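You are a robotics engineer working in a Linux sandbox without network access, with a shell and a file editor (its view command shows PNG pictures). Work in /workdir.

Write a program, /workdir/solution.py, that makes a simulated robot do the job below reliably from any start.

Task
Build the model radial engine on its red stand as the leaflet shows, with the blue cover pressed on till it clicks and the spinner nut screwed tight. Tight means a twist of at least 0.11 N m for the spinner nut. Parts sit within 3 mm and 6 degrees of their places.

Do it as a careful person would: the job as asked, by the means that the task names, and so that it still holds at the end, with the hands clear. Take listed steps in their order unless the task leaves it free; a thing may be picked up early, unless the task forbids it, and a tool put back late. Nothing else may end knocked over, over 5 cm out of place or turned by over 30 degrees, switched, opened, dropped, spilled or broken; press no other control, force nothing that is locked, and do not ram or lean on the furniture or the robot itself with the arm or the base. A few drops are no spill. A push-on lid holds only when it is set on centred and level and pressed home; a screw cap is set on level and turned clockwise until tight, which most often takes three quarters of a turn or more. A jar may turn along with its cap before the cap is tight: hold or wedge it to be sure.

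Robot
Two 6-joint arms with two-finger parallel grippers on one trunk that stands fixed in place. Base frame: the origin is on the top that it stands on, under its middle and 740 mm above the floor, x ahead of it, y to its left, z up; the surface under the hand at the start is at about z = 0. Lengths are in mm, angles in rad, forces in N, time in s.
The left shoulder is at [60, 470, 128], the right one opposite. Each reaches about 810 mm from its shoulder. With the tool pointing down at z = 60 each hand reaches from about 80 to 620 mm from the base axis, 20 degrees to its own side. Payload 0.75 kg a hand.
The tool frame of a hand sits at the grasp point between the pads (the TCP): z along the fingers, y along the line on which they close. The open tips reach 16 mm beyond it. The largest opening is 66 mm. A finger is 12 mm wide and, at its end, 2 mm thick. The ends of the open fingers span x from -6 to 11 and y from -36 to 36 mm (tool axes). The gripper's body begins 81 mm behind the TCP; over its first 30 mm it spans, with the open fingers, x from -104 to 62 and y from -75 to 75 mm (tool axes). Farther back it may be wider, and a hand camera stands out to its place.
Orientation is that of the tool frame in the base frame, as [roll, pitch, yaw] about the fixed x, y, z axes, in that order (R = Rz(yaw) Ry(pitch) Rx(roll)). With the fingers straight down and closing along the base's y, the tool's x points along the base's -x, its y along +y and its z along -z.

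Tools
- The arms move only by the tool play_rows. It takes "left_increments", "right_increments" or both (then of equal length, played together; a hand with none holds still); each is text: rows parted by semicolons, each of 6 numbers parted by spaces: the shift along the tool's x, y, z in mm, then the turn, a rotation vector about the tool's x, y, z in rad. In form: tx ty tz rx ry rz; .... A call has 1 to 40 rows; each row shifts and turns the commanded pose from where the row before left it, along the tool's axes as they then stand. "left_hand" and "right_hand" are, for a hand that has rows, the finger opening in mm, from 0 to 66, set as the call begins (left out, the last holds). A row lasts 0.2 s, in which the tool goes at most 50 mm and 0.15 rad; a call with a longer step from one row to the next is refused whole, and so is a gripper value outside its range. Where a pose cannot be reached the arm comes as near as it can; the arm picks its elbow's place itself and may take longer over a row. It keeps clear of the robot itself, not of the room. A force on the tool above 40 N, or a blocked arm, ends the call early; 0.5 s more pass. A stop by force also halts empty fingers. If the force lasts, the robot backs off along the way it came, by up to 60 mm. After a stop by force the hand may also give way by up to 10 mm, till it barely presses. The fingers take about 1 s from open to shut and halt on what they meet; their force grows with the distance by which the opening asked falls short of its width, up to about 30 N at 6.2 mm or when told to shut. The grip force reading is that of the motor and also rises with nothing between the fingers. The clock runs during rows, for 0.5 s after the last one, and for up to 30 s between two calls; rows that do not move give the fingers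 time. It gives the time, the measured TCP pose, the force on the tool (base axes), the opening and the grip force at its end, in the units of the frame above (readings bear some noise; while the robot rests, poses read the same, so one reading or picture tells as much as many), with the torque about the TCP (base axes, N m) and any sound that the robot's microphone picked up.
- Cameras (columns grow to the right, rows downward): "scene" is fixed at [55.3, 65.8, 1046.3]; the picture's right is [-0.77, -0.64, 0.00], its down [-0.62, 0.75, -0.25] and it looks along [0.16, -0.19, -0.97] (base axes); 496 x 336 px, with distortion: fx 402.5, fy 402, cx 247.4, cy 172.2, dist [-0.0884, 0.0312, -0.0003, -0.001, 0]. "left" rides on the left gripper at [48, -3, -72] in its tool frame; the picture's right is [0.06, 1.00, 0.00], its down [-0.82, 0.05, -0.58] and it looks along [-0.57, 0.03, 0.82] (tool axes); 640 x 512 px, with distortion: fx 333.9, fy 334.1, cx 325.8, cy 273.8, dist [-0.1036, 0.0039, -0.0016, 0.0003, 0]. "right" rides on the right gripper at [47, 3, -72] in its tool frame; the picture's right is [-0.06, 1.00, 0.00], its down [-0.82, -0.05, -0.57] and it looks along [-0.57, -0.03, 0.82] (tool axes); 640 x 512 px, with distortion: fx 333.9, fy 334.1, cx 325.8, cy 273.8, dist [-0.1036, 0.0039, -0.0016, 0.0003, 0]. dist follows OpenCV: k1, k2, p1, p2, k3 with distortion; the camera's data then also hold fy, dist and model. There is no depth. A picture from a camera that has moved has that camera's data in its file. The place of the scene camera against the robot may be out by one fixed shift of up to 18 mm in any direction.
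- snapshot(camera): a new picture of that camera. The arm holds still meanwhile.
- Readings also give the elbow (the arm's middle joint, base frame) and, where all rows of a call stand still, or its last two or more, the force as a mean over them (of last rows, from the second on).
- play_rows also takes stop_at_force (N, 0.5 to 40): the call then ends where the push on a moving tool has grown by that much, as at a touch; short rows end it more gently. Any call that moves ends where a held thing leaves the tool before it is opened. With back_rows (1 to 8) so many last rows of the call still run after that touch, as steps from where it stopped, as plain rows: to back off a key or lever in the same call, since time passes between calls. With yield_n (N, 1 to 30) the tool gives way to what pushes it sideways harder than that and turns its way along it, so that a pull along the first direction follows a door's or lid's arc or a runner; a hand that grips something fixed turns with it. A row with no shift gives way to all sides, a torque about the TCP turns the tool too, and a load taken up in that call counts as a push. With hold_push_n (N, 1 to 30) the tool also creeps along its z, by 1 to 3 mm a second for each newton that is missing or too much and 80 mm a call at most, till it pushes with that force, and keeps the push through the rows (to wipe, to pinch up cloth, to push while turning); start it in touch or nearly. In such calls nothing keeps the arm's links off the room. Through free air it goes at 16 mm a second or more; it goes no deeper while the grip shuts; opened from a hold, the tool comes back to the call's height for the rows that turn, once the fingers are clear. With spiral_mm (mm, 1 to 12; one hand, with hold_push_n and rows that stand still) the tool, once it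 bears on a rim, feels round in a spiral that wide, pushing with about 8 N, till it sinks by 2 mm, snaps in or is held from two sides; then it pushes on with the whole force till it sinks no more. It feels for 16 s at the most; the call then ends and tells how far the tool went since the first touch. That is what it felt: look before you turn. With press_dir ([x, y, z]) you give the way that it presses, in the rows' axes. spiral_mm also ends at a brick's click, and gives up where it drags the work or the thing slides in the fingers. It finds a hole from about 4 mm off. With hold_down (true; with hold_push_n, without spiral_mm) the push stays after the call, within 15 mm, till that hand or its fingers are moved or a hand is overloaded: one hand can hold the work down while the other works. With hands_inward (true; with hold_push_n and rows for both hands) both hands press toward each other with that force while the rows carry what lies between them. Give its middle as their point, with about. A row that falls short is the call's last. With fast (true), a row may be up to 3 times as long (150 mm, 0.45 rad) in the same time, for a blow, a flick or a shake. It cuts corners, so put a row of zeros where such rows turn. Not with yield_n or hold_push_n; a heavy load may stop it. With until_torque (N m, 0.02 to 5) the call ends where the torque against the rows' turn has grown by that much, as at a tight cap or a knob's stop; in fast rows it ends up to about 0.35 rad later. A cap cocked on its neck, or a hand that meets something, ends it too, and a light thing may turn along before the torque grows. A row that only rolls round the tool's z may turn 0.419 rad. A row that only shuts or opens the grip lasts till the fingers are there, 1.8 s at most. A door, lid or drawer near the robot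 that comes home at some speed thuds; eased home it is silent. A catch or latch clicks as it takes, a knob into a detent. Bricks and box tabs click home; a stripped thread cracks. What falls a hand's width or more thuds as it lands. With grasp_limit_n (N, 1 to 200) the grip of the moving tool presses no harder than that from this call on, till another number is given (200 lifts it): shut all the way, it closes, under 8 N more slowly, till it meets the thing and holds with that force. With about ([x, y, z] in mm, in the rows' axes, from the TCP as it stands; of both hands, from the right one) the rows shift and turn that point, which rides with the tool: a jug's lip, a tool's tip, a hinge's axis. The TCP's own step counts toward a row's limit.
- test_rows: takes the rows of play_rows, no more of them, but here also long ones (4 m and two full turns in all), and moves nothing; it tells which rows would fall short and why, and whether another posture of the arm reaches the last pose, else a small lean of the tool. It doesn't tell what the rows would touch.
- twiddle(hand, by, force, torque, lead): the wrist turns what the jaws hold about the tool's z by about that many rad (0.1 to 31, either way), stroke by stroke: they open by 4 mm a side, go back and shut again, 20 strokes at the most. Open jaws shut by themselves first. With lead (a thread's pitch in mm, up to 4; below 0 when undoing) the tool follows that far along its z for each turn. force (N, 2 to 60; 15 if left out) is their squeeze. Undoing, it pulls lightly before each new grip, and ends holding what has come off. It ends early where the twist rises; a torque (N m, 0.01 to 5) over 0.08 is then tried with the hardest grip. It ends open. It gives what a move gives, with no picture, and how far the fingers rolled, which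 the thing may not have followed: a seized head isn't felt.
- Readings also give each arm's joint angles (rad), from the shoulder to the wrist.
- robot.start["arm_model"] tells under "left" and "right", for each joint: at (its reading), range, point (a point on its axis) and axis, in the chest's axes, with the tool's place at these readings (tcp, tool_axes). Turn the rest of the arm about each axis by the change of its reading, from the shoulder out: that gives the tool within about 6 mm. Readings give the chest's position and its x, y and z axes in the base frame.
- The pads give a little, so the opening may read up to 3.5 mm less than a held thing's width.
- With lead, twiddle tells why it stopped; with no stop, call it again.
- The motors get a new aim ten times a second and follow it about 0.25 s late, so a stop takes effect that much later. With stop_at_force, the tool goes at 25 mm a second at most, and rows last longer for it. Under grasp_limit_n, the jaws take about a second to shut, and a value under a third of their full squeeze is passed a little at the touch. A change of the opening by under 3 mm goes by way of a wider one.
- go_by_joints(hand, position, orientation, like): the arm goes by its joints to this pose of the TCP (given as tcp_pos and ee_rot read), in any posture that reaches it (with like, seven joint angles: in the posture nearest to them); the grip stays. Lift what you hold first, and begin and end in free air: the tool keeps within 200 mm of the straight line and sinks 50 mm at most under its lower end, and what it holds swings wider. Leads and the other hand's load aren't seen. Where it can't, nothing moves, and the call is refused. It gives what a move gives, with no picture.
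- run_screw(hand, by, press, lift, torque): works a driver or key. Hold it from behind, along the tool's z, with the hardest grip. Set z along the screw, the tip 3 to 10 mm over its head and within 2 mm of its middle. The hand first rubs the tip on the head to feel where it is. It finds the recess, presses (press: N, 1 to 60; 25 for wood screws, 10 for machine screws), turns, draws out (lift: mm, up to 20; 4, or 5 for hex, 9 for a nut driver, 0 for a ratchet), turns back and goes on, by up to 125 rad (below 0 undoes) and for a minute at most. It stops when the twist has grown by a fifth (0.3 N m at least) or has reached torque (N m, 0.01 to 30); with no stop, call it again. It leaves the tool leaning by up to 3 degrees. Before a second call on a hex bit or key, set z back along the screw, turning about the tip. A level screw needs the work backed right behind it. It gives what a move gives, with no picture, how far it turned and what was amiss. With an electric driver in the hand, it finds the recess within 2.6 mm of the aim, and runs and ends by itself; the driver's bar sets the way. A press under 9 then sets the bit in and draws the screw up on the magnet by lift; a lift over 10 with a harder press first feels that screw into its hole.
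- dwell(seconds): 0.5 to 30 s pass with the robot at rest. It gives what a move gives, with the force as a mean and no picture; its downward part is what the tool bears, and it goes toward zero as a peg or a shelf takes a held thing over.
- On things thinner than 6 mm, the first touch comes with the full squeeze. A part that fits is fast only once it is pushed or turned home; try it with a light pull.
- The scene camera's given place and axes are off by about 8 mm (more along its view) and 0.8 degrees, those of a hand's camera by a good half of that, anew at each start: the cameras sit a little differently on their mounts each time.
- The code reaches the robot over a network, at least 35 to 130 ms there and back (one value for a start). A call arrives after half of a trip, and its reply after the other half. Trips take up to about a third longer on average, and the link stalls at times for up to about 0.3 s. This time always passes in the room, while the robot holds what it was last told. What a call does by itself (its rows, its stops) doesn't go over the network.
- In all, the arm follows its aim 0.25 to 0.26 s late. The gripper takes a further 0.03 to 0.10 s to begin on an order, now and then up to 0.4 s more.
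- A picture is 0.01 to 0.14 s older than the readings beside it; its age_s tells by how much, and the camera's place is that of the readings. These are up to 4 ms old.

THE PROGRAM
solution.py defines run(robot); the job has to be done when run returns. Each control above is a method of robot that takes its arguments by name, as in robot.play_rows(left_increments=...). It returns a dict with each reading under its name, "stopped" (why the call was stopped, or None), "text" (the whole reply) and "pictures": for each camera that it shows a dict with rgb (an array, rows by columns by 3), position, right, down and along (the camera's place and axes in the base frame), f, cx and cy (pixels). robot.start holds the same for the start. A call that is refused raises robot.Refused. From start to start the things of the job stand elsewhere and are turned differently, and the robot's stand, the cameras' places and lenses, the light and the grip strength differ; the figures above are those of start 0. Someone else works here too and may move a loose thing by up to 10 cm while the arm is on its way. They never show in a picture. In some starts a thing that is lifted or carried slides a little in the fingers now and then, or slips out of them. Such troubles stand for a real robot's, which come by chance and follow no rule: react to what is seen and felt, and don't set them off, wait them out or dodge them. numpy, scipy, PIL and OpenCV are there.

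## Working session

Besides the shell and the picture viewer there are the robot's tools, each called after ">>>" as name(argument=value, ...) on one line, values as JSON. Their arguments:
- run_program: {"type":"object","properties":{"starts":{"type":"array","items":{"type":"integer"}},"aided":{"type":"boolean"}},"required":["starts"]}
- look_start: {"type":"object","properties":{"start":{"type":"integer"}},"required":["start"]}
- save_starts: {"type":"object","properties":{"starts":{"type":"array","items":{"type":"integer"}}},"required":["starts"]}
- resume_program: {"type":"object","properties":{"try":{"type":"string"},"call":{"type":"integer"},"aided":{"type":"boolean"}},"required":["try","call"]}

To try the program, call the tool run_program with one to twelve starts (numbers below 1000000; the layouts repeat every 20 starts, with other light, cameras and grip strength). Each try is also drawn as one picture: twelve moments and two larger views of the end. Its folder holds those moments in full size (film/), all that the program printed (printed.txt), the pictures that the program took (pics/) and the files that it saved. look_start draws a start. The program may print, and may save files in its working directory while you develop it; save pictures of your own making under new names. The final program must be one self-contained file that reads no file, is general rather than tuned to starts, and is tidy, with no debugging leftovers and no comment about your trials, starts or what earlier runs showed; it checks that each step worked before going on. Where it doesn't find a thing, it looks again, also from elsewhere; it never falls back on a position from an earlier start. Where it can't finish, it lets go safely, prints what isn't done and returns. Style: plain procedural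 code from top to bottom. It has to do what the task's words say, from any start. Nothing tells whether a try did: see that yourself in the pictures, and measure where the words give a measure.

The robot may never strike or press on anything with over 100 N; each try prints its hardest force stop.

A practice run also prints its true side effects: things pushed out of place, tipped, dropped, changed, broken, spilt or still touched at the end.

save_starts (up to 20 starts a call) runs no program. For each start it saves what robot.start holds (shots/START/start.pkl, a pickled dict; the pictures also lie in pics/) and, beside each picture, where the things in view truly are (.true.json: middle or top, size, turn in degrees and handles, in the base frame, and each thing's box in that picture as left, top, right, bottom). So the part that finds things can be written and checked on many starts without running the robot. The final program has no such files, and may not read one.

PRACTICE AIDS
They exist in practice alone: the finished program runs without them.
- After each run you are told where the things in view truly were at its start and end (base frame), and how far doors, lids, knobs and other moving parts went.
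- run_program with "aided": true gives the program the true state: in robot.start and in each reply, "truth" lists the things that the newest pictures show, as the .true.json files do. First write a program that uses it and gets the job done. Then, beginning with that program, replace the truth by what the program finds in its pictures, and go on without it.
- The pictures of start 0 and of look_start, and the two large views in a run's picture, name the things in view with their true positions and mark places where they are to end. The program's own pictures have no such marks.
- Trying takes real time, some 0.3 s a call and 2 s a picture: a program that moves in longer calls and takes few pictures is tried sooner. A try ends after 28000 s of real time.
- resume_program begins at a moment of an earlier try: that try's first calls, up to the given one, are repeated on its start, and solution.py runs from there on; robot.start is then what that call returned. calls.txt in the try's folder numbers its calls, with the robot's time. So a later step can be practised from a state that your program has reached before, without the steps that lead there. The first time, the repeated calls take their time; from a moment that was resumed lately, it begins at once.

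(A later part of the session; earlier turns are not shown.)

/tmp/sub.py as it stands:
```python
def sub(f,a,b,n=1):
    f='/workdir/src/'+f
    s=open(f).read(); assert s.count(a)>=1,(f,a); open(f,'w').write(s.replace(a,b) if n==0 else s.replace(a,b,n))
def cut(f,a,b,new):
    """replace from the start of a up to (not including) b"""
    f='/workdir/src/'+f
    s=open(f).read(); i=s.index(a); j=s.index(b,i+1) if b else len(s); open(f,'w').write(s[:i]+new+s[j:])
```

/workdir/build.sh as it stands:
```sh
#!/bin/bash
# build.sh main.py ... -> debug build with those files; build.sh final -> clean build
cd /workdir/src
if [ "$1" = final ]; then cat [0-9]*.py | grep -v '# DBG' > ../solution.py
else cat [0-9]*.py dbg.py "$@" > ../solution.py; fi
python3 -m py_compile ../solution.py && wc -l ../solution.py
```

```bash
cd /workdir/src; cat 60_plan.py 70_handle.py
```

```text
# ---------------------------------------------------------------- planning grips

TIP = shift(*-FINGERTIP)
HOVER, LIFT = 40., 34.
ROOM_TO_TAKE, ROOM_TO_LEAVE = 12., 7.
DETOUR = 1.5


def grips(options):
    """Tool poses in a part's frame, with the part's width there and how much worse than the best each is."""
    poses, gaps, costs, seating = map(np.array, zip(*options))
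    return Bag(poses=poses, gaps=gaps, costs=costs, seating=seating)


def side_grips(gap, heights, yaws=(0,)):
    return grips([(shift(z=height + 5 * abs(np.sin(lean))) @ upright(yaw, lean) @ TIP, gap,
                   ((lean - .1) / .7) ** 2 + 4 * yaw ** 2 + .15 * (height - heights[0]), abs(lean) < .75)
                  for lean in np.arange(-50, 51, 10) * DEG for height in heights for yaw in yaws])


def ring_grips():
    return grips([(shift(0, -56.5, 5) @ turn(x=roll * DEG) @ upright(yaw, lean * DEG) @ shift(z=6) @ TIP, 10, (lean / 15) ** 2, True)
                  for roll in (10, 20, 30) for yaw in (0, np.pi) for lean in (-15, 0, 15)])


def cylinder_grips():
    """Across the barrel, with the camera over the foot to seat it; and from end to end, to roll it over."""
    across = [(shift(-8, 0, 0) @ turn(x=roll * DEG) @ upright(yaw, lean * DEG) @ shift(z=5) @ TIP, 23,
               (wrap(roll, 180) / 30) ** 2 + ((lean - 12) / 35) ** 2 + .3 * (yaw != 0), abs(roll) < 90 and abs(lean) < 40 and yaw == 0)
              for roll in (-20, -10, 0, 10, 20, 180) for yaw in (np.pi, 0) for lean in (-48, -32, -24, -16, -8, 0, 8, 16, 24, 32, 48)]
    along = [(turn(x=roll * DEG) @ upright(yaw) @ TIP, 56.6, 1., False) for roll in range(0, 360, 10) for yaw in (np.pi / 2, -np.pi / 2)]
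    return grips(across + along)


def teach_handling(kinds):
    """For each kind: its grips, the turns that leave it the same, its seat on the engine, the point that goes
    in first, and its gates: the heights over the seat at which it meets something narrow, and how true it must be there."""
    round_about = 24
    for kind, holds, count, seat, gates in (
            (kinds.exhaust, ring_grips(), round_about, shift(z=33), [(6, .6)]),
            (kinds.cylinder, cylinder_grips(), 1, shift(53.4, 0, 57.5), [(18.5, .33)]),
            (kinds.cover, side_grips(31.8, [9.5]), round_about, shift(z=67.1), [(67.9, .9), (39.4, .35)]),
            (kinds.ignition, side_grips(44.8, [1.6]), round_about, shift(z=73.9), [(12.6, .45)]),
            (kinds.housing, side_grips(32.5, [1.5]), round_about, shift(z=86.7), [(48.3, .9), (19.8, .35)]),
            (kinds.propeller, side_grips(25.5, [2.5, 5, 8], (-.25, 0, .25)), 2, shift(z=106.8) @ turn(z=np.pi / 2), [(28.2, .35)]),
            (kinds.spacer, side_grips(22.7, [1.4]), round_about, shift(z=118.8), [(16.2, .4)]),
            (kinds.nut, side_grips(25.8, [1.5]), round_about, shift(z=133.3), [(2, .35)])):
        kind.grips, kind.seat, kind.gates = holds, seat, gates
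        kind.turns = np.array([turn(z=2 * np.pi * k / count) for k in range(count)])
        kind.nose = (-26.5, 0, -9) if kind is kinds.cylinder else (0, 0, 0)


def seen_free(X):
    """Whether some picture showed bare ground behind each of these points."""
    free = np.zeros(X.shape[:-1], bool)
    for pic in S.views:
        eye = pic.camera[:3, 3]
        behind = X + (X - eye) * (X[..., 2:] - MAT / 2) / (eye[2] - X[..., 2:])
        free |= colour_at(pic, X) == np.where(off_board(behind) < 0, list(COLOURS).index('mat'), list(COLOURS).index('table'))
    return free


def strain(arm, T, rise):
    """How awkward these tool poses are; infinite where the arm cannot reach them, or not from behind and above."""
    q = joints_for(arm, T)
    able = within_reach(arm, T, q) & (T[..., 2, 2] < -.45)
    for other in (T @ shift(z=-HOVER), shift(z=rise) @ T):
        able &= within_reach(arm, other, joints_for(arm, other))
    cost = (np.arccos(np.clip(-T[..., 2, 2], -1, 1)) / .9) ** 2 + 2 * np.maximum(.9 - q[..., 2], 0) + .15 * q[..., 3] ** 2
    return np.where(able, cost, np.inf)


def crowding(arm, T, opening, thing):
    """How cramped the hand is at each of these poses and behind them; infinite where it doesn't fit."""
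    room = np.minimum(*[clearance(arm, T @ shift(z=-back), min(opening, OPEN), but=[thing]) for back in (0, HOVER / 2)])
    return np.where(room > .6, .25 * np.maximum(4.5 - room, 0), np.inf)


def visits(arm, thing, poses, room, rise, usable=True):
    """The cost of having the hand at the thing, for each of its poses (rows) and grips (columns)."""
    holds = thing.kind.grips
    T = poses[:, None] @ holds.poses
    cost = np.where(usable, strain(arm, T, rise), np.inf)
    for gap in np.unique(holds.gaps):
        rows, columns = np.nonzero(np.isfinite(cost) & (holds.gaps == gap))
        for first in range(0, len(rows), 60):
            some = rows[first:first + 60], columns[first:first + 60]
            cost[some] += crowding(arm, T[some], gap + room, thing)
    return cost


def taking(arm, thing):
    """Like visits, for picking the thing up. Unseen spots and grips that have failed count against."""
    kind = thing.kind
    poses = thing.pose @ kind.turns
    cost = visits(arm, thing, poses, ROOM_TO_TAKE, lift_for(thing))
    rows, columns = np.nonzero(np.isfinite(cost))
    T = poses[rows] @ kind.grips.poses[columns]
    if len(T) and not on_stand(thing):
        tips = np.array([(x, y, 16.) for x in (-2, 3, 8) for y in (-1, 1)]) * (kind.grips.gaps[columns, None, None] * [0, .5, 0] + [1, 7, 1])
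        cost[rows, columns] += 1.2 * (1 - seen_free(apply(T, tips)).mean(1))
    for failed in thing.failed:
        cost[rows, columns] += np.exp(-(norm(T[:, :3, :3] - failed[:3, :3]).sum(1) / 1.2) ** 2)
    return cost


def lift_for(thing):
    """How far a thing must rise to come free of pegs, or of the engine if it is on it."""
    if not on_stand(thing):
        return LIFT
    return max(clear_height(thing.kind) + thing.kind.seat[2, 3] - thing.pose[2, 3], 10)


def clear_height(kind):
    """The height over its seat from which a part is let down."""
    return (kind.gates[0][0] if kind is S.kinds.cylinder else SHAFT_TOP - kind.seat[2, 3]) + 10


def parking_poses(thing, lie):
    """Poses on bare mat where the thing could be put down, to be taken again."""
    kind = thing.kind
    x, y = np.meshgrid(np.arange(-140, 80, 30.), np.arange(-210, 211, 30.))
    spots = np.c_[x.ravel(), y.ravel(), np.full(x.size, MAT)]
    around = spots[:, None] + np.vstack([circle(r, 2) for r in np.linspace(8, min(kind.radius + 6, 62), 4)])
    bare = ((seen_free(around).mean(1) > .97) & (off_things(around + [0, 0, 10], [thing]).min(1) > 10)
            & (norm(spots[:, :2]) > STAND_RADIUS + 45))
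    spots = spots[bare][np.argsort(norm(spots[bare] - [-60, 0, 0]))][:12]
    rest = shift(z=-apply(lie, kind.corners)[:, 2].min()) @ lie
    return np.array([shift(*spot) @ turn(z=yaw * DEG) @ rest for spot in spots for yaw in range(0, 360, 30)]).reshape(-1, 4, 4)


def parking_table(thing):
    """Parking poses, and the cost of having a hand there, by pose, arm and grip."""
    kind, holds, poses, costs = thing.kind, thing.kind.grips, [], []
    for lie in kind.lies[::2] if tilt(thing.pose) > 45 * DEG else kind.lies[:1]:
        floor = apply(lie, kind.corners)[:, 2].min()
        hands = [apply(lie @ G, np.vstack([fingers(min(gap + ROOM_TO_TAKE, OPEN)), S.body])) for G, gap in zip(holds.poses, holds.gaps)]
        base = np.where([X[:, 2].min() > floor + 1 for X in hands], holds.costs, np.inf)
        for P in parking_poses(thing, lie):
            poses.append(P)
            costs.append([strain(arm, P @ holds.poses, LIFT) + base for arm in S.arms])
    return np.array(poses), np.array(costs)


def move_of(thing, takes, which, goal, cost, parking):
    a, g = which
    holds = thing.kind.grips
    return Bag(arm=S.arms[a], thing=thing, turn=thing.kind.turns[np.argmin(takes[a, :, g])], grip=holds.poses[g], gap=holds.gaps[g],
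               goal=goal, cost=cost, parking=parking)


def best_of(cost):
    return np.unravel_index(np.argmin(cost), cost.shape)


def by_parking(thing, takes, seating):
    """The best move to a parking pose from which the thing gets to its seat in at most three more; None if there is none."""
    holds, checked = thing.kind.grips, set()
    poses, at = parking_table(thing)
    for _ in range(400 * bool(len(poses))):
        via = np.full_like(at, np.inf)
        for _ in range(3):
            onward = at + np.minimum(seating, via.min(0))
            via = at + onward.min((1, 2), keepdims=True) + DETOUR
        total = via + takes.min(1)
        p, *first = best_of(total)
        if not np.isfinite(total.min()):
            break
        unchecked = {(p, *first), (p, *best_of(onward[p]))} - checked
        if not unchecked:
            return move_of(thing, takes, first, poses[p], total.min(), True)
        for p, a, g in unchecked:
            at[p, a, g] += crowding(S.arms[a], poses[p] @ holds.poses[g], holds.gaps[g] + ROOM_TO_TAKE, thing)
        checked |= unchecked
    return None


def plan(things, seat):
    """The best next move to bring one of these like things to a seat: straight there, or to a parking pose first."""
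    kind, moves = things[0].kind, []
    goals = seat @ kind.turns
    gives = np.array([visits(arm, things[0], S.engine.pose @ goals, ROOM_TO_LEAVE, clear_height(kind), kind.grips.seating) for arm in S.arms])
    seating = gives.min(1) + kind.grips.costs
    takes = [np.array([taking(arm, thing) for arm in S.arms]) for thing in things]
    for thing, take in zip(things, takes):
        cost = take.min(1) + seating
        a, g = best_of(cost)
        moves.append(move_of(thing, take, (a, g), goals[np.argmin(gives[a, :, g])], cost[a, g], False))
    for thing, take in sorted(zip(things, takes), key=lambda pair: (pair[1] + kind.grips.costs).min()):
        best = min(move.cost for move in moves)
        if best > seating.min() + DETOUR * (1.5 + thing.parked) and not any(move.parking for move in moves):
            moves += filter(None, [by_parking(thing, take, seating)])
    return min(moves, key=lambda move: move.cost)


# ---------------------------------------------------------------- picking and placing

def check_in_hand(arm, pic):
    """Measure how the load sits in the fingers: much as it was gripped, unless the picture shows plainly that it has slid.
    Small round parts show their tilt poorly."""
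    thing, tool = arm.load, tool_at(arm)
    thing.pose, squat = tool @ thing.gripped, thing.kind.radius < 36 and len(thing.kind.turns) > 1
    pads, sway = shift(*apply(inv(thing.gripped), PADS)), (1.5, .6, 1) if squat else (3, 4, 3)
    prior = near(thing.pose @ pads, (1, .5, 1), sway, tool)
    fits = [judged(thing, tool @ thing.in_hand, [pic], lambda T: prior(T @ pads), (4, 2.5))]
    fits += [refit(thing, pic, (2.5, .5, 3), degrees, tool, pads[:3, 3]) for degrees in [sway] * int(squat) + [(4, 8, 2.5)]]
    best = np.argmax([fit.score - doubt for fit, doubt in zip(fits, (0, .035, .12))])
    dbg('   in hand', 'SLID' * best, told(inv(tool) @ fits[best].pose, thing.gripped), '%.2f %.2f' % (fits[best].match, fits[best].colour), np.array([f.score for f in fits]), 'w', arm.width, truth_near(thing.kind, fits[best].pose))  # DBG
    if fits[best].match > .3:
        thing.in_hand = inv(tool) @ fits[best].pose
        thing.gripped = thing.in_hand if best else thing.gripped
    thing.pose = tool @ thing.in_hand


def check_engine(pic):
    """Measure where the engine stands; it is loose on the mat. Once the cover hides the crankcase, the parts on it help."""
    names = ('cylinder', 'cover', 'housing', 'spacer') * S.parts['cover'][0].done
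    riders = [thing for name in names for thing in S.parts[name] if thing.done]
    flat = shift(*S.engine.pose[:2, 3]) @ turn(z=heading(S.engine.pose))
    fit = fit_shape(S.engine, flat, [pic], near(flat, (1.5, 1.5, .5), (.1, .1, 2)), count=500, riders=riders)
    if fit.match < .38:
        wide = fit_shape(S.engine, flat, [pic], near(flat, (8, 8, .5), (.1, .1, 8)), (40, 40, 28, 20, 14, 7, 4, 2.5), 500, riders=riders)
        dbg('   WIDE', told(fit.pose), told(wide.pose), '%.2f %.2f' % (fit.match, wide.match))  # DBG
        fit = wide if wide.match > fit.match + .06 else fit
    dbg('   engine', told(fit.pose), '%.2f' % fit.match, fit.points, 'grid', getattr(pic, 'grid', None))  # DBG
    if fit.match > .28:
        moved, S.engine.pose = fit.pose @ inv(S.engine.pose), fit.pose
        for thing in S.things[1:]:
            if thing.pose is not None and not thing.held and on_stand(thing):
                thing.pose = moved @ thing.pose


def check_place(arm, thing):
    """Look at a part that should lie before the hand, and measure its pose. False if it isn't there."""
    pic = look(arm)
    if on_stand(thing):
        check_engine(pic)
        fit = refit(thing, pic, (1.2, 1.2, 2.5), (3, 3, 4))
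    else:
        sway = 2 if levelled(thing.kind, thing.pose)[1] else 5
        fit = refit(thing, pic, (4, 4, .8), (sway, sway, 8))
    dbg('   place', thing.kind.name, told(fit.pose), 'moved', told(fit.pose, thing.pose), '%.2f %.2f' % (fit.match, fit.colour), truth_near(thing.kind, fit.pose))  # DBG
    if fit.good:
        thing.pose = fit.pose
    return fit.good


def reach_round(arm, T):
    """Bring the open fingers to the tool pose T, along their own direction. False if they don't get there."""
    glide(arm, T @ shift(z=-22), 7)
    settle(arm, T @ shift(z=-22), 1.8, 4, 2.5 * DEG, tries=2)
    glide(arm, T, 4, rest=2)
    settle(arm, T, 1.3, .8, 2.5 * DEG, tries=3)
    miss = apply(inv(T) @ tool_at(arm), FINGERTIP) - FINGERTIP
    dbg('   at grip', miss)  # DBG
    return norm(miss) < 4


def pick_up(move):
    arm, thing = move.arm, move.thing
    thing.pose = thing.pose @ move.turn
    opening, planned = min(move.gap + ROOM_TO_TAKE, OPEN), thing.pose @ move.grip
    thing.failed.append(planned)
    take_turn(arm)
    travel(arm, joints_for(arm, planned @ shift(z=-HOVER)), opening)
    if not check_place(arm, thing):
        lose(thing)
        raise Trouble('the %s is not where it was' % thing.kind.name)
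    T = thing.pose @ move.grip
    if norm((T - planned)[:3, 3]) > 8 or clearance(arm, T, opening, but=[thing]) < -.5:
        thing.failed.pop()
        raise Trouble('the %s has shifted' % thing.kind.name)
    if not reach_round(arm, T):
        raise Trouble('the fingers did not get round the %s' % thing.kind.name)
    set_grip(arm, 0, 4, grasp_limit_n=200)
    dbg('   shut', arm.width, arm.squeeze)  # DBG
    if not move.gap - 7.5 < arm.width < move.gap + 3:
        raise Trouble('the fingers did not close on the %s' % thing.kind.name)
    tool, lift = tool_at(arm), lift_for(thing)
    thing.in_hand = inv(tool) @ thing.pose
    thing.in_hand[1, 3] -= apply(inv(tool) @ T, FINGERTIP)[1]
    thing.gripped, thing.held, thing.gap, arm.load = thing.in_hand, True, arm.width, thing
    plunge(arm, shift(z=min(lift, 14)) @ tool, FINGERTIP)
    glide(arm, shift(z=lift) @ tool, 6)
    check_in_hand(arm, look(arm))
    thing.failed = []


def let_go(arm):
    """Open the fingers a little and draw back."""
    thing = arm.load
    relax(arm)
    thing.pose, thing.held, arm.load = tool_at(arm) @ thing.in_hand, False, None
    set_grip(arm, thing.gap + 1 + ROOM_TO_LEAVE)
    glide(arm, tool_at(arm) @ shift(z=-HOVER), 6)


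def holding_at(thing, T, height):
    """The tool pose that holds a thing so high over the pose T."""
    return shift(z=height) @ T @ inv(thing.in_hand)


def park(move):
    arm, thing = move.arm, move.thing
    travel(arm, joints_for(arm, holding_at(thing, move.goal, LIFT)))
    check_in_hand(arm, look(arm))
    glide(arm, holding_at(thing, move.goal, 5), 6)
    settle(arm, holding_at(thing, move.goal, 5), 4, 3, 2.5 * DEG, tries=1)
    plunge(arm, holding_at(thing, move.goal, -1.5))
    let_go(arm)
    thing.pose, thing.parked = levelled(thing.kind, thing.pose)[0], thing.parked + 1
    if not check_place(arm, thing):
        lose(thing)


def sight(arm, goal):
    """Measure the load and the engine in one picture, and make sure that the load can still be seated as it is held."""
    thing, pic = arm.load, look(arm)
    check_in_hand(arm, pic)
    check_engine(pic)
    T = holding_at(thing, S.engine.pose @ goal, 0)
    if joints_for(arm, T)[2] < .45 or clearance(arm, T, thing.gap + 1, but=[thing]) < -2.5:
        raise Trouble('the %s has slid too far in the fingers' % thing.kind.name)


def off_seat(arm, goal):
    """Where the load's leading point is, against where it has to end."""
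    nose = arm.load.kind.nose
    return apply(tool_at(arm) @ arm.load.in_hand, nose) - apply(S.engine.pose @ goal, nose)


def pass_gate(arm, goal, gate, across):
    """Line the load up just over a narrow place and let it in; failing that, feel around it."""
    thing = arm.load
    if off_seat(arm, goal)[2] > gate + 15:
        glide(arm, holding_at(thing, S.engine.pose @ goal, gate + 5), 4, free=False)
        sight(arm, goal)
    for aside in np.vstack([np.zeros((2, 3)), circle(.9, 0, 4), circle(1.5, 0, 5)]):
        T, nose = holding_at(thing, S.engine.pose @ goal @ shift(*aside), gate), apply(thing.in_hand, thing.kind.nose)
        settle(arm, shift(z=4) @ T, 2.5, 2, 1.5 * DEG, nose)
        line_up(arm, nose, apply(T, nose), across)
        dbg('   over gate', off_seat(arm, goal))  # DBG
        for _ in range(2):
            if off_seat(arm, goal)[2] > gate - 3.3:
                swing(arm, nose, off_seat(arm, goal)[2] - gate + 4.5)
                dbg('   by arm', off_seat(arm, goal))  # DBG
        sight(arm, goal)
        dbg('   gate', gate, off_seat(arm, goal))  # DBG
        if off_seat(arm, goal)[2] < max(gate - 2.3, .9):
            return
        swing(arm, nose, off_seat(arm, goal)[2] - gate - 4)
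        sight(arm, goal)
    raise Trouble('the %s does not go in' % thing.kind.name)


def snap_on(arm, nose, clicks):
    """Press ever harder till there has been a click."""
    for force in (6, 10, 15, 20, 26, 32):
        if S.clicks == clicks:
            bear_down(arm, force, nose, 3)
    return S.clicks > clicks


def insert(move):
    arm, thing, goal, clicks = move.arm, move.thing, move.goal, S.clicks
    travel(arm, joints_for(arm, holding_at(thing, S.engine.pose @ goal, clear_height(thing.kind))))
    sight(arm, goal)
    for gate, across in thing.kind.gates:
        pass_gate(arm, goal, gate, across)
    nose = apply(thing.in_hand, thing.kind.nose)
    if off_seat(arm, goal)[2] > 18:
        glide(arm, holding_at(thing, S.engine.pose @ goal, 7), 4, free=False)
    plunge(arm, holding_at(thing, S.engine.pose @ goal, -2), nose)
    thing.loose = thing.kind is S.kinds.cover and not snap_on(arm, nose, clicks)
    dbg('   down', off_seat(arm, goal))  # DBG
    let_go(arm)
    check_seat(arm, thing, goal)


def check_seat(arm, thing, goal):
    """Count a part as done if a picture shows it on its seat."""
    pic = look(arm)
    check_engine(pic)
    left_at, thing.pose = thing.pose, S.engine.pose @ goal
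    fit = refit(thing, pic, (.5, .5, 2.5), (3, 3, 4))
    off = inv(thing.pose) @ fit.pose
    dbg('   ON', thing.kind.name, told(off), '%.2f %.2f' % (fit.match, fit.colour), truth_near(thing.kind, fit.pose))  # DBG
    thing.done = fit.good and norm(off[:2, 3]) < 3 and abs(off[2, 3]) < 2.8 and tilt(off) < 8 * DEG and not thing.loose
    if thing.done and len(thing.kind.turns) <= 2:
        thing.pose = fit.pose
    if not thing.done:
        thing.pose = left_at
        if not check_place(arm, thing):
            lose(thing)
        raise Trouble('the %s is not on its seat' % thing.kind.name)


def put_aside(arm):
    """Put the load down on bare mat."""
    thing = arm.load
    thing.pose = tool_at(arm) @ thing.in_hand
    poses = parking_poses(thing, max(thing.kind.lies[::2], key=lambda lie: thing.pose[2, :3] @ lie[2, :3]))
    cost = strain(arm, poses @ inv(thing.in_hand), LIFT)
    if on_stand(thing):
        glide(arm, shift(z=lift_for(thing)) @ tool_at(arm), 4, free=False)
    for P in poses[np.argsort(cost)][:np.isfinite(cost).sum()]:
        if clearance(arm, P @ inv(thing.in_hand), thing.gap + ROOM_TO_LEAVE, but=[thing]) > -2.5:
            return park(Bag(arm=arm, thing=thing, goal=P))


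def recover():
    """After a mishap: hands empty and clear."""
    for arm in S.arms:
        for step in (put_aside, put_aside, let_go):
            try:
                if arm.load:
                    step(arm)
            except Trouble as trouble:
                print('While clearing up:', trouble)
        if clearance(arm, tool_at(arm), arm.width) < 10:
            if arm.grip < arm.width - 3:
                set_grip(arm, arm.width + ROOM_TO_LEAVE)
            glide(arm, tool_at(arm) @ shift(z=-HOVER), 6)


def persist(step, *args, tries=3):
    """Do a step, and after a mishap clear up and do it again."""
    for left in reversed(range(tries)):
        try:
            return step(*args)
        except Trouble as trouble:
            dbg('TROUBLE', trouble)  # DBG
            recover()
            if not left:
                raise
            print('Trying again:', trouble)


def bring(name, slot):
    """Bring a loose part of this kind to its seat on the engine, by way of the mat where it needs another grip."""
    things = [thing for thing in S.parts[name] if not thing.done]
    for _ in range(5):
        for thing in things:
            if thing.pose is None and (thing.last is not None or all(other.pose is None for other in things)):
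                search(thing)
        found = [thing for thing in things if thing.pose is not None]
        begun = [thing for thing in found if thing.parked or on_stand(thing)]
        move = plan(begun or found, turn(z=slot * SECTOR) @ things[0].kind.seat)
        if not np.isfinite(move.cost):
            lose(move.thing)
            raise Trouble('no hand can take the %s as it lies' % move.thing.kind.name)
        dbg('MOVE', move.arm.name, move.thing.kind.name, told(move.thing.pose), 'park ' + told(move.goal) if move.parking else 'seat', '%.1f' % move.cost, 'grip', told(move.grip @ turn(y=np.pi)))  # DBG
        pick_up(move)
        if not move.parking:
            return insert(move)
        park(move)
    raise Trouble('the %s does not get into a grip that seats it' % things[0].kind.name)


def mount(name, slot):
    persist(bring, name, slot, tries=8)
```

```bash
cd /workdir/src; cat 75_nut.py 80_start.py 90_run.py dbg.py; cat /workdir/dev/kk.py
```

```text
# ---------------------------------------------------------------- tightening

NUT_HOME, PITCH = 127.3, 1.
NUT_WIDTH, NUT_OPENING, STROKE = 25.5, 37., 2.7
TIGHT, WRIST_DRAG = .11, .05  # N m
GRIP_POINT = np.array([0, 0, 13.])


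def nearer_arm():
    return min(S.arms, key=lambda arm: norm((arm.shoulder - arm.stand - S.engine.pose[:3, 3])[:2]))


def round_shaft(arm, height, roll):
    """The tool pose with the fingertips round the shaft at this height: upright, or leaning as little as the arm needs."""
    x, y = S.engine.pose[:2, 3]
    axis = np.cross(UP, unit((arm.shoulder - arm.stand - [x, y, 0]) * [1, 1, 0]))
    for lean in np.arange(0, 20, .25) * DEG:
        q = joints_for(arm, shift(x, y, height) @ turn(*axis * lean) @ upright() @ shift(z=-FINGERTIP[2]))
        if q[2] > .79:
            break
    return tool_at(arm, np.r_[q[:5], roll])


def roll_to(arm, angle):
    """Turn the last joint alone."""
    last = np.linspace(arm.aim[5], angle, int(abs(angle - arm.aim[5]) / .41) + 2)[1:]
    return play(arm, [np.r_[arm.aim[:5], a] for a in last], rest=1)


def centre_on_nut(arm, height, roll):
    """Bring the open fingers round the shaft, their tips to this height."""
    settle(arm, round_shaft(arm, height, arm.q[5]), 3, 8, 3 * DEG, GRIP_POINT)
    roll_to(arm, roll)
    T = round_shaft(arm, height, roll)
    for _ in range(3):
        settle(arm, T, 2.5, 1.5, 1 * DEG, GRIP_POINT)
        line_up(arm, GRIP_POINT, apply(T, GRIP_POINT), .45)
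        dbg('   centred', difference(tool_at(arm), T) / [1, 1, 1, DEG, DEG, DEG])  # DBG
        if norm(apply(tool_at(arm), GRIP_POINT) - apply(T, GRIP_POINT)) < 2.8:
            return
    raise Trouble('the fingers do not get round the nut')


def nut_height(arm):
    """The height of the nut's underside, from a picture."""
    nut = S.parts['nut'][0]
    for _ in range(2):
        pic = look(arm)
        check_engine(pic)
        fit = refit(nut, pic, (.4, .4, 3), (1, 1, 1))
        dbg('   nut', told(inv(S.engine.pose) @ fit.pose), '%.2f %.2f' % (fit.match, fit.colour), truth_near(nut.kind, fit.pose))  # DBG
        if fit.good:
            height = (inv(S.engine.pose) @ fit.pose)[2, 3]
            nut.pose = S.engine.pose @ shift(z=height)
            return height
        roll_to(arm, -np.sign(arm.q[5]) * 1.2)
    nut.done = False
    lose(nut)
    raise Trouble('the nut is not on the shaft')


def spin_down(arm, height, depth):
    """Run the nut down by so many mm with a light grip, in long strokes."""
    count = int(depth / PITCH * np.pi / STROKE) + 1
    roll = depth / PITCH * np.pi / count
    for level in np.linspace(height, height - depth, count + 1)[1:]:
        centre_on_nut(arm, level - .5, -roll)
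        set_grip(arm, 0, 3, grasp_limit_n=6)
        if abs(arm.width - NUT_WIDTH) < 2:
            roll_to(arm, roll)
        dbg('   stroke', level, apply(tool_at(arm), GRIP_POINT), arm.width, arm.squeeze, arm.twist)  # DBG
        set_grip(arm, NUT_OPENING, 2)


def wrench(arm, height):
    """A short stroke with the full grip, pressing so that the stand stays. True if the nut has stood up to more than its twist."""
    centre_on_nut(arm, height + 1.5, -.8)
    set_grip(arm, 0, 4, grasp_limit_n=200)
    bear_down(arm, 4, GRIP_POINT)
    twists = [0.]
    while arm.aim[5] < .8 + .4 * (twists[-1] > .7 * TIGHT) and min(twists[-6:]) < .7 * TIGHT and abs(arm.width - NUT_WIDTH) < 2:
        if not roll_to(arm, arm.aim[5] + (.04 if twists[-1] > .7 * TIGHT else .12)):
            break
        twists.append((arm.twist + STIFFNESS[5] * (arm.aim[5] - arm.q[5]) / 1000) / 2 - WRIST_DRAG)
        dbg('   twist %.2f' % twists[-1], arm.twist, apply(tool_at(arm), GRIP_POINT), arm.width, arm.squeeze, 'lag', (arm.q - arm.aim) * 1e3)  # DBG
    relax(arm)
    set_grip(arm, NUT_OPENING, 2)
    return np.median(twists[-5:]) > 1.15 * TIGHT


def tighten():
    """Long light strokes till the nut is nearly home, for they would drag the stand there; then short firm ones."""
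    nut, arm = S.parts['nut'][0], nearer_arm()
    if not nut.done:
        mount('nut', 0)
    take_turn(arm)
    height = (inv(S.engine.pose) @ nut.pose)[2, 3]
    travel(arm, joints_for(arm, round_shaft(arm, SHAFT_TOP + HOVER, 0)), NUT_OPENING)
    nut_height(arm)
    glide(arm, round_shaft(arm, height + 22, 0), 6)
    centre_on_nut(arm, height + 22, 0)
    glide(arm, round_shaft(arm, height, 0), 4)
    left = nut_height(arm) - NUT_HOME - .7
    if left > 4.5:
        left = nut.kind.seat[2, 3] - NUT_HOME - .5
    for _ in range(14):
        if left > .8:
            spin_down(arm, NUT_HOME + left + .5, left)
            save_state('wrench')  # DBG
        elif wrench(arm, NUT_HOME + max(left, 0)):
            return glide(arm, round_shaft(arm, SHAFT_TOP + HOVER, arm.q[5]), 6)
        left = nut_height(arm) - NUT_HOME - .7
    raise Trouble('the nut does not get tight')


def propeller_off(arm):
    """By what angle the propeller stands off its line in the leaflet, from a picture."""
    propeller, pic = S.parts['propeller'][0], look(arm)
    check_engine(pic)
    fit = refit(propeller, pic, (.6, .6, 1), (1, 1, 10))
    dbg('   propeller', told(inv(S.engine.pose) @ fit.pose), '%.2f %.2f' % (fit.match, fit.colour), truth_near(propeller.kind, fit.pose))  # DBG
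    if not fit.good:
        raise Trouble('the propeller does not show on the shaft')
    propeller.pose = fit.pose
    return wrap(heading(fit.pose) - heading(S.engine.pose) - np.pi / 2, np.pi)


def straighten():
    """Push the propeller's nearer blade round to its line with the side of an open finger."""
    arm, propeller = nearer_arm(), S.parts['propeller'][0]

    def astride(angle, aside, height):
        return S.engine.pose @ turn(z=angle + arm.side * np.pi / 2) @ shift(90, aside, height) @ upright(np.pi) @ TIP

    for _ in range(4):
        travel(arm, joints_for(arm, astride(0, 0, 170)), OPEN)
        off = propeller_off(arm)
        if abs(off) < 2.5 * DEG:
            return
        glide(arm, astride(off, 0, 135), 7)
        glide(arm, astride(off, 0, 106), 5)
        glide(arm, astride(off, -21 * np.sign(off) * .8, 106), 4)
        glide(arm, astride(0, -21.5 * np.sign(off), 106), 2.5, rest=2)
        glide(arm, astride(0, 0, 106), 5)
        glide(arm, astride(0, 0, 170), 7)
    raise Trouble('the propeller does not stand as in the leaflet')


# ---------------------------------------------------------------- the job

def lens_of(picture):
    K = np.array([[picture['f'], 0, picture['cx']], [0, picture.get('fy', picture['f']), picture['cy']], [0, 0, 1]], float)
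    return Bag(K=K, dist=np.array(picture.get('dist', np.zeros(5)), float), size=np.shape(picture['rgb'])[:2])


def make_world():
    S.kinds = make_kinds()
    teach_handling(S.kinds)
    S.finger, S.body = make_hand()
    S.engine = Bag(kind=S.kinds.crankcase, pose=np.eye(4), held=False)
    S.parts = {name: [Bag(kind=kind, pose=None, last=None, held=False, done=False, loose=False, parked=0, failed=[])
                      for _ in range(7 if name == 'cylinder' else 1)]
               for name, kind in vars(S.kinds).items() if hasattr(kind, 'seat')}
    S.things = [S.engine] + sum(S.parts.values(), [])


def set_up(robot):
    S.robot, S.arms, S.clicks = robot, [], 0
    make_world()
    for name, side in (('left', 1), ('right', -1)):
        picture = robot.start['pictures'][name]
        arm = Bag(name=name, side=side, shoulder=SHOULDER * [1, side, 1], drift=np.zeros(6), band=np.zeros((2, 6)),
                  sightings=[], tips=None, aim_known=False, grip=OPEN, load=None, lens=lens_of(picture),
                  given_mount=inv(read_pose(robot.start, name)) @ camera_pose(picture))
        set_model(arm, MODEL_GUESS)
        arm.home = inverse(arm, shift(250, 410 * side, 260) @ upright(-.3 * side))
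        S.arms.append(arm)
    take_readings(robot.start)
    for arm in S.arms:
        arm.aim = arm.q
        steer(arm, arm.home)


STEPS = ([('exhaust', 0)] + [('cylinder', slot) for slot in (0, 1, 6, 2, 5, 3, 4)]
         + [(name, 0) for name in ('cover', 'ignition', 'housing', 'propeller', 'spacer', 'nut')])


def build():
    for name, slot in STEPS[sum(getattr(thing, 'done', 0) for thing in S.things):]:
        save_state('%s %d' % (name, slot))  # DBG
        mount(name, slot)
    save_state('tighten')  # DBG
    persist(tighten)
    save_state('straighten')  # DBG
    persist(straighten)


def run(robot):
    set_up(robot)
    try:
        take_stock()
        build()
    except Trouble as trouble:
        print('Not done:', trouble)
        dbg('GIVEN UP', trouble)  # DBG
        recover()
    for arm in S.arms:
        travel(arm, arm.home, OPEN)


import pickle as _pk, time as _tm, os as _os
np.set_printoptions(precision=2, suppress=True, linewidth=200)
_D = Bag(pics=[], t0=_tm.process_time(), truth=None, sim=0, n=0, calls=0, log=[], aims=[], C=None)
def dbg(*a):
    print('[%d %4.0f]' % (_D.calls, _D.sim), *a, file=open('dbg.txt', 'a'))
def told(T, ref=None):
    d = difference(T, np.eye(4) if ref is None else ref)
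    if ref is None and tilt(T) < 1: d[3:] = np.r_[rotvec(T @ turn(z=-heading(T)))[:2], heading(T)]
    return '(%.1f %.1f %.1f | %.1f %.1f %.1f)' % (*d[:3], *d[3:] / DEG)
def keep(arm, pic):
    _D.n += 1
    flush_pics(1)
    png = cv2.imencode('.jpg', pic.rgb[:, :, ::-1], [cv2.IMWRITE_JPEG_QUALITY, 97, cv2.IMWRITE_JPEG_SAMPLING_FACTOR, cv2.IMWRITE_JPEG_SAMPLING_FACTOR_444])[1]
    _D.pics.append((dict(n=_D.n, call=_D.calls, arm=arm.name, truth=_D.truth, stand=arm.stand.copy(), given=arm.given_mount, model=arm.model.copy(), tag=getattr(S, 'tag', ''),
                         png=png, before=world_state(), green=getattr(arm, 'green', None)), pic))
def world_state():
    return [{k: v for k, v in vars(t).items() if k != 'kind'} for t in S.things]
def flush_pics(more=0):
    if not more: _pk.dump((_D.log, _D.aims + [[a.aim for a in S.arms]]), open('log.pkl', 'wb'))
    _os.makedirs('k', exist_ok=True)
    while _D.pics:
        d, pic = _D.pics.pop(0)
        d.update({k: v for k, v in vars(pic).items() if not (isinstance(v, np.ndarray) and v.size > 5000)})
        d['after'] = world_state()
        _pk.dump(d, open('k/%04d.pkl' % d['call'], 'wb'))
def save_state(tag):
    _os.makedirs('st', exist_ok=True)
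    if not _os.path.exists('st/views.pkl'):
        _pk.dump([Bag(**{**vars(v), 'names': cv2.imencode('.png', v.names)[1]}) for v in S.views], open('st/views.pkl', 'wb'))
    _pk.dump(([{k: v for k, v in vars(a).items() if k != 'load'} for a in S.arms], world_state(), S.clicks, _D.C, tag), open('st/%04d.pkl' % _D.calls, 'wb'))
    dbg('STATE', tag, 'cpu %.0f' % (_tm.process_time() - _D.t0))
def load_state(robot, folder, n):
    S.robot, S.settles = robot, []
    make_world()
    arms, things, S.clicks, _D.C, tag = _pk.load(open('%s/st/%04d.pkl' % (folder, n), 'rb'))
    S.arms = [Bag(load=None, **a) for a in arms]
    for t, d in zip(S.things, things):
        vars(t).update(d)
        if t.pose is not None: t.pose = pose(Rotation.from_matrix(t.pose[:3, :3]).as_matrix(), t.pose[:3, 3])
    S.views = _pk.load(open(folder + '/st/views.pkl', 'rb'))
    for v in S.views: v.names = cv2.imdecode(v.names, 0)
    _D.calls = n
    return tag
_call = call
def call(control, **args):
    flush_pics(1)
    _D.aims.append([getattr(a, 'aim', np.zeros(6)).copy() for a in S.arms])
    r = _call(control, **args)
    _D.calls += 1; _D.sim = r.get('time_s', _D.sim); _D.truth = r.get('truth', _D.truth)
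    for t in _D.truth or []:
        if t['name'] == 'engine project board' and _D.C is None: _D.C = np.r_[t['centre'][:2], 0] + [38, 0, 0]
    for arm in S.arms:
        if arm.name + '_force' in r: _D.log.append((_D.calls, _D.sim, arm.name, control, getattr(S, 'tag', ''), arm.q.copy(), np.array(r[arm.name + '_force'] + r[arm.name + '_ft_torque']), arm.width, arm.squeeze))
    _D.last = r
    odd = {k: v for k, v in r.items() if not k.startswith(('left_', 'right_', 'chest', 'left joints', 'right joints')) and k not in ('stopped', 'text', 'time_s', 'truth', 'pictures', 'taken')}
    if odd or r['stopped']: dbg('   reply', control, r['stopped'], odd)
    return r
def truth_near(kind, T):
    if not _D.truth or _D.C is None: return ''
    c = apply(T, kind.middle)
    same = [(np.array(t['centre']) - _D.C, t['yaw'], t['tilt']) for t in _D.truth if t['name'] == kind.name]
    if not same: return 'T:unseen'
    p, yaw, tl = min(same, key=lambda s: norm(s[0] - c))
    eng = [t for t in _D.truth if t['name'] == 'crankcase']
    return 'T:%+.0f %+.0f %+.0f z%d y%d t%d' % (*(p - c), p[2], yaw, tl) + (' E%d %d %d' % (*(np.array(eng[0]['centre']) - _D.C)[:2], eng[0]['yaw'] + 90) if eng else '')
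_run = run
def run(robot):
    try: _run(robot)
    finally:
        dbg('END', 'cpu %.0f' % (_tm.process_time() - _D.t0)); flush_pics()
def resume_from(folder, n, then=None):
    global set_up, take_stock
    def set_up(robot):
        dbg('RESUMED', load_state(robot, '/workdir/runs/' + folder, n))
        if then: then()
    def take_stock(): pass
"""tools for the pictures kept by debug builds"""
import sys,glob,pickle,os
sys.path.insert(0,'/workdir/dev')
_src=''.join(open(f).read() for f in sorted(glob.glob('/workdir/src/[0-9]*.py')))
exec(compile(_src,'src','exec'))
from mont import mont
np.set_printoptions(precision=2, suppress=True, linewidth=190)
QUIET=[False]
def dbg(*a):
    if not QUIET[0]: print(*a)
def keep(*a): pass
def truth_near(*a): return ''
def told(T, ref=None):
    d = difference(T, np.eye(4) if ref is None else ref)
    if ref is None and tilt(T) < 1: d[3:] = np.r_[rotvec(T @ turn(z=-heading(T)))[:2], heading(T)]
    return '(%.1f %.1f %.1f | %.1f %.1f %.1f)' % (*d[:3], *d[3:] / DEG)
def K(run,call=None):
    f=run if call is None else glob.glob('/workdir/runs/%s*/k/%04d.pkl'%(run,call))[0]
    d=pickle.load(open(f,'rb')); p=Bag(**d); p.rgb=cv2.imdecode(d['png'],1)[:,:,::-1].copy(); return p
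def calls(run): return [int(os.path.basename(f)[:4]) for f in sorted(glob.glob('/workdir/runs/%s*/k/*.pkl'%run))]
def bgr(p,gamma=.75): return (255*(np.clip(p.rgb,0,255)/255)**gamma).astype('u1')[:,:,::-1].copy()
def zoom(p,X,half,s,lines=(),gamma=.75,flip=True,pts=(),uv=None):
    u,v=project(p,np.array(X,float)) if uv is None else uv; u0,v0=int(u-half),int(v-half)
    M=np.array([[s,0,-u0*s+(s-1)/2],[0,s,-v0*s+(s-1)/2]],float)
    im=cv2.warpAffine(bgr(p,gamma),M,(int(2*half*s),int(2*half*s)),flags=cv2.INTER_CUBIC)
    return over(p,im,M,lines,pts,flip)
def over(p,im,M,lines,pts,flip):
    for L in lines:
        col=(0,255,255)
        if isinstance(L,tuple): L,col=L
        uv=project(p,np.array(L,float))@M[:,:2].T+M[:,2]
        cv2.polylines(im,[np.int32(np.clip(uv,-1e5,1e5)*16)],False,col,1,cv2.LINE_AA,4)
    for L in pts:
        col=(0,0,255)
        if isinstance(L,tuple): L,col=L
        L=np.array(L,float)
        for uv in (project(p,L) if L.shape[1]==3 else L)@M[:,:2].T+M[:,2]:
            cv2.circle(im,tuple(np.int32(np.clip(uv,-1e5,1e5)*16).tolist()),8,col,-1,cv2.LINE_AA,4)
    return im[::-1,::-1].copy() if flip else im
def full(p,lines=(),pts=(),gamma=.75,flip=True): return over(p,bgr(p,gamma),np.eye(3)[:2],lines,pts,flip)
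def circ(c,r,z,n=64):
    a=np.linspace(0,2*np.pi,n+1); return np.c_[c[0]+r*np.cos(a),c[1]+r*np.sin(a),np.full(n+1,z)]
def plane(p,O,U,V,ur,vr,s,gamma=.7,step=5):
    us=np.arange(ur[0],ur[1],1/s); vs=np.arange(vr[1],vr[0],-1/s)
    X=np.array(O,float)+us[None,:,None]*np.array(U,float)+vs[:,None,None]*np.array(V,float)
    uv=project(p,X).astype('f4')
    im=cv2.remap(bgr(p,gamma),uv[...,0],uv[...,1],cv2.INTER_CUBIC)
    if step:
      for u in range(int(np.ceil(ur[0]/step))*step,int(ur[1])+1,step):
        for v in range(int(np.ceil(vr[0]/step))*step,int(vr[1])+1,step):
            cv2.circle(im,(int(round((u-ur[0])*s)),int(round((vr[1]-v)*s))),1,(0,0,255),-1)
        cv2.putText(im,str(u),(int((u-ur[0])*s)-8,im.shape[0]-3),0,.35,(0,255,255),1)
      for v in range(int(np.ceil(vr[0]/step))*step,int(vr[1])+1,step): cv2.putText(im,str(v),(1,int((vr[1]-v)*s)+4),0,.35,(0,255,255),1)
    return im
if __name__=='__main__' and sys.argv[0].endswith('kk.py'):
    run=sys.argv[1]; cs=[int(c) for c in sys.argv[4:]] or calls(run)
    mont([full(K(run,c)) for c in cs],'/workdir/v/a.png',int(sys.argv[2]),float(sys.argv[3]),cs)
def old_pics():
    out={}
    for k,p in pickle.load(open('/workdir/dev/pics4.pkl','rb')).items():
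        out[k]=Bag(rgb=np.float32(p['rgb']),K=p['K'],dist=p['D'],camera=pose(p['R'],p['c']),truth=p.get('truth'))
    return out
RUNS=sorted(os.path.basename(d) for d in glob.glob('/workdir/runs/01[01]_start*'))
def init():
    make_world()
def centre_of(run):
    n=int(run.split('start')[1])%20
    l=[l for l in open('/workdir/truth_all.txt') if 'crankcase' in l][n]
    return np.array([float(v) for v in l.split('[')[1].split(',')[:2]]+[0])
def kind_named(n): return ([k for k in vars(S.kinds).values() if k.name==n] or [None])[0]
def truth_of(p,C):
    out=[]
    for t in p.truth:
        k=kind_named(t['name'])
        if k is None or k is S.kinds.crankcase: continue
        mid=(k.corners.min(0)+k.corners.max(0))/2
        out.append(Bag(kind=k,centre=np.array(t['centre'])-C,yaw=t['yaw']*DEG,tilt=t['tilt']*DEG,mid=mid,pose=shift(*(np.array(t['centre'])-C))@turn(z=t['yaw']*DEG)@shift(*-mid)))
    return out
def load(run,tag=None):
    out=[]
    for c in calls(run):
        d=pickle.load(open('/workdir/runs/%s/k/%04d.pkl'%(run,c),'rb'))
        if tag is None or d['tag'].startswith(tag):
            p=K(run,c); p.run=run
            p.hand=Bag(lens=Bag(K=p.K,dist=p.dist,size=(512,640)),mount=p.mount,name=p.arm)
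            p.free=past_fingers(p.hand,p.width); out.append(p)
    return out
MATC=np.float32([62,95,76])
def prep(P):
    for arm in ('left','right'):
        m=[np.median(p.rgb[(p.green>0)&(p.free>0)],0) for p in P if p.arm==arm and p.tag=='survey' and ((p.green>0)&(p.free>0)).sum()>5000]
        for p in P:
            if p.arm==arm:
                p.mat=np.median(m,0); p.tones=cv2.GaussianBlur(p.rgb,(0,0),.6)*np.float32(MATC/p.mat); p.things=[]
    return P
def drawfit(p,thing,T,half=None,size=380,extra=()):
    X,a=outline(thing.kind,apply(inv(T),p.camera[:3,3]),500); X=apply(T,X); sh=unobstructed(p,X,thing,S.things)
    c=apply(T,(thing.kind.corners.min(0)+thing.kind.corners.max(0))/2)
    half=half or int(min(thing.kind.radius,70)*1.25*334/norm(c-p.camera[:3,3]))
    u,v=project(p,c); s=size/2/half; M=np.array([[s,0,-(u-half)*s],[0,s,-(v-half)*s]])
    im=cv2.warpAffine(bgr(p,.65),M,(size,size),flags=cv2.INTER_CUBIC)
    for Y,col in [(X[sh],(0,255,255))]+list(extra):
      for uv in project(p,Y)@M[:,:2].T+M[:,2]: cv2.circle(im,tuple(np.int32(np.clip(uv,-1e4,1e4)*16).tolist()),9,col,-1,cv2.LINE_AA,4)
    return im[::-1,::-1].copy()
def close_sets(run):
    P=prep(load(run)); C=centre_of(run); out=[]
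    for tag in dict.fromkeys(p.tag for p in P if p.tag.startswith('close')):
        ps=[p for p in P if p.tag==tag]; name=' '.join(tag.split()[1:-2]); xy=np.array(tag.split()[-2:],float)
        tr=[t for t in truth_of(ps[-1],C) if t.kind.name==name and norm(t.pose[:2,3]-xy)<6]
        if tr: out.append((tr[0],ps))
    return P,out
def restore(p,when='before'):
    """world and arm as they were at a kept picture; develops it"""
    if not hasattr(S,'kinds'): make_world()
    for t,d in zip(S.things,getattr(p,when)): vars(t).update({k:(v.copy() if isinstance(v,np.ndarray) else v) for k,v in d.items()})
    side=1 if p.arm=='left' else -1
    arm=Bag(name=p.arm,side=side,shoulder=SHOULDER*[1,side,1],drift=np.zeros(6),given_mount=p.given,lens=Bag(K=p.K,dist=p.dist,size=(512,640)),green=p.green,q=p.q,width=p.width)
    set_model(arm,p.model); arm.drift=joints_for(arm,p.camera@inv(arm.mount))-p.q
    arm.load=([t for t in S.things if t.held] or [None])[0]
    p.free=past_fingers(arm,p.width); rgb=p.rgb; develop(arm,p); p.rgb=rgb
    S.arms=[arm]
    return arm
def true_off(p,kind,T,C):
    c=apply(T,kind.middle); same=[(np.array(t['centre'])-C,t['yaw'],t['tilt']) for t in p.truth if t['name']==kind.name]
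    if not same: return None
    x,yaw,tl=min(same,key=lambda s:norm(s[0]-c)); return x-c,wrap(yaw-heading(T)/DEG,360),tl
def C_of(run):
    for c in calls(run)[:12]:
        for t in K(run,c).truth:
            if t['name']=='engine project board': return np.r_[t['centre'][:2],0]+[38,0,0]
```

```bash
cd /workdir; cp -r src dev/src_ctx8; python3 - <<'E'
exec(open('/tmp/sub.py').read())
sub('75_nut.py','if left > 4.5:','if left > 4:')
E
./build.sh; du -sh runs; df -h /workdir | tail -1
```

```text
2085 ../solution.py
1.5G	runs
/dev/vda        252G  3.6G   78G   5% /
```

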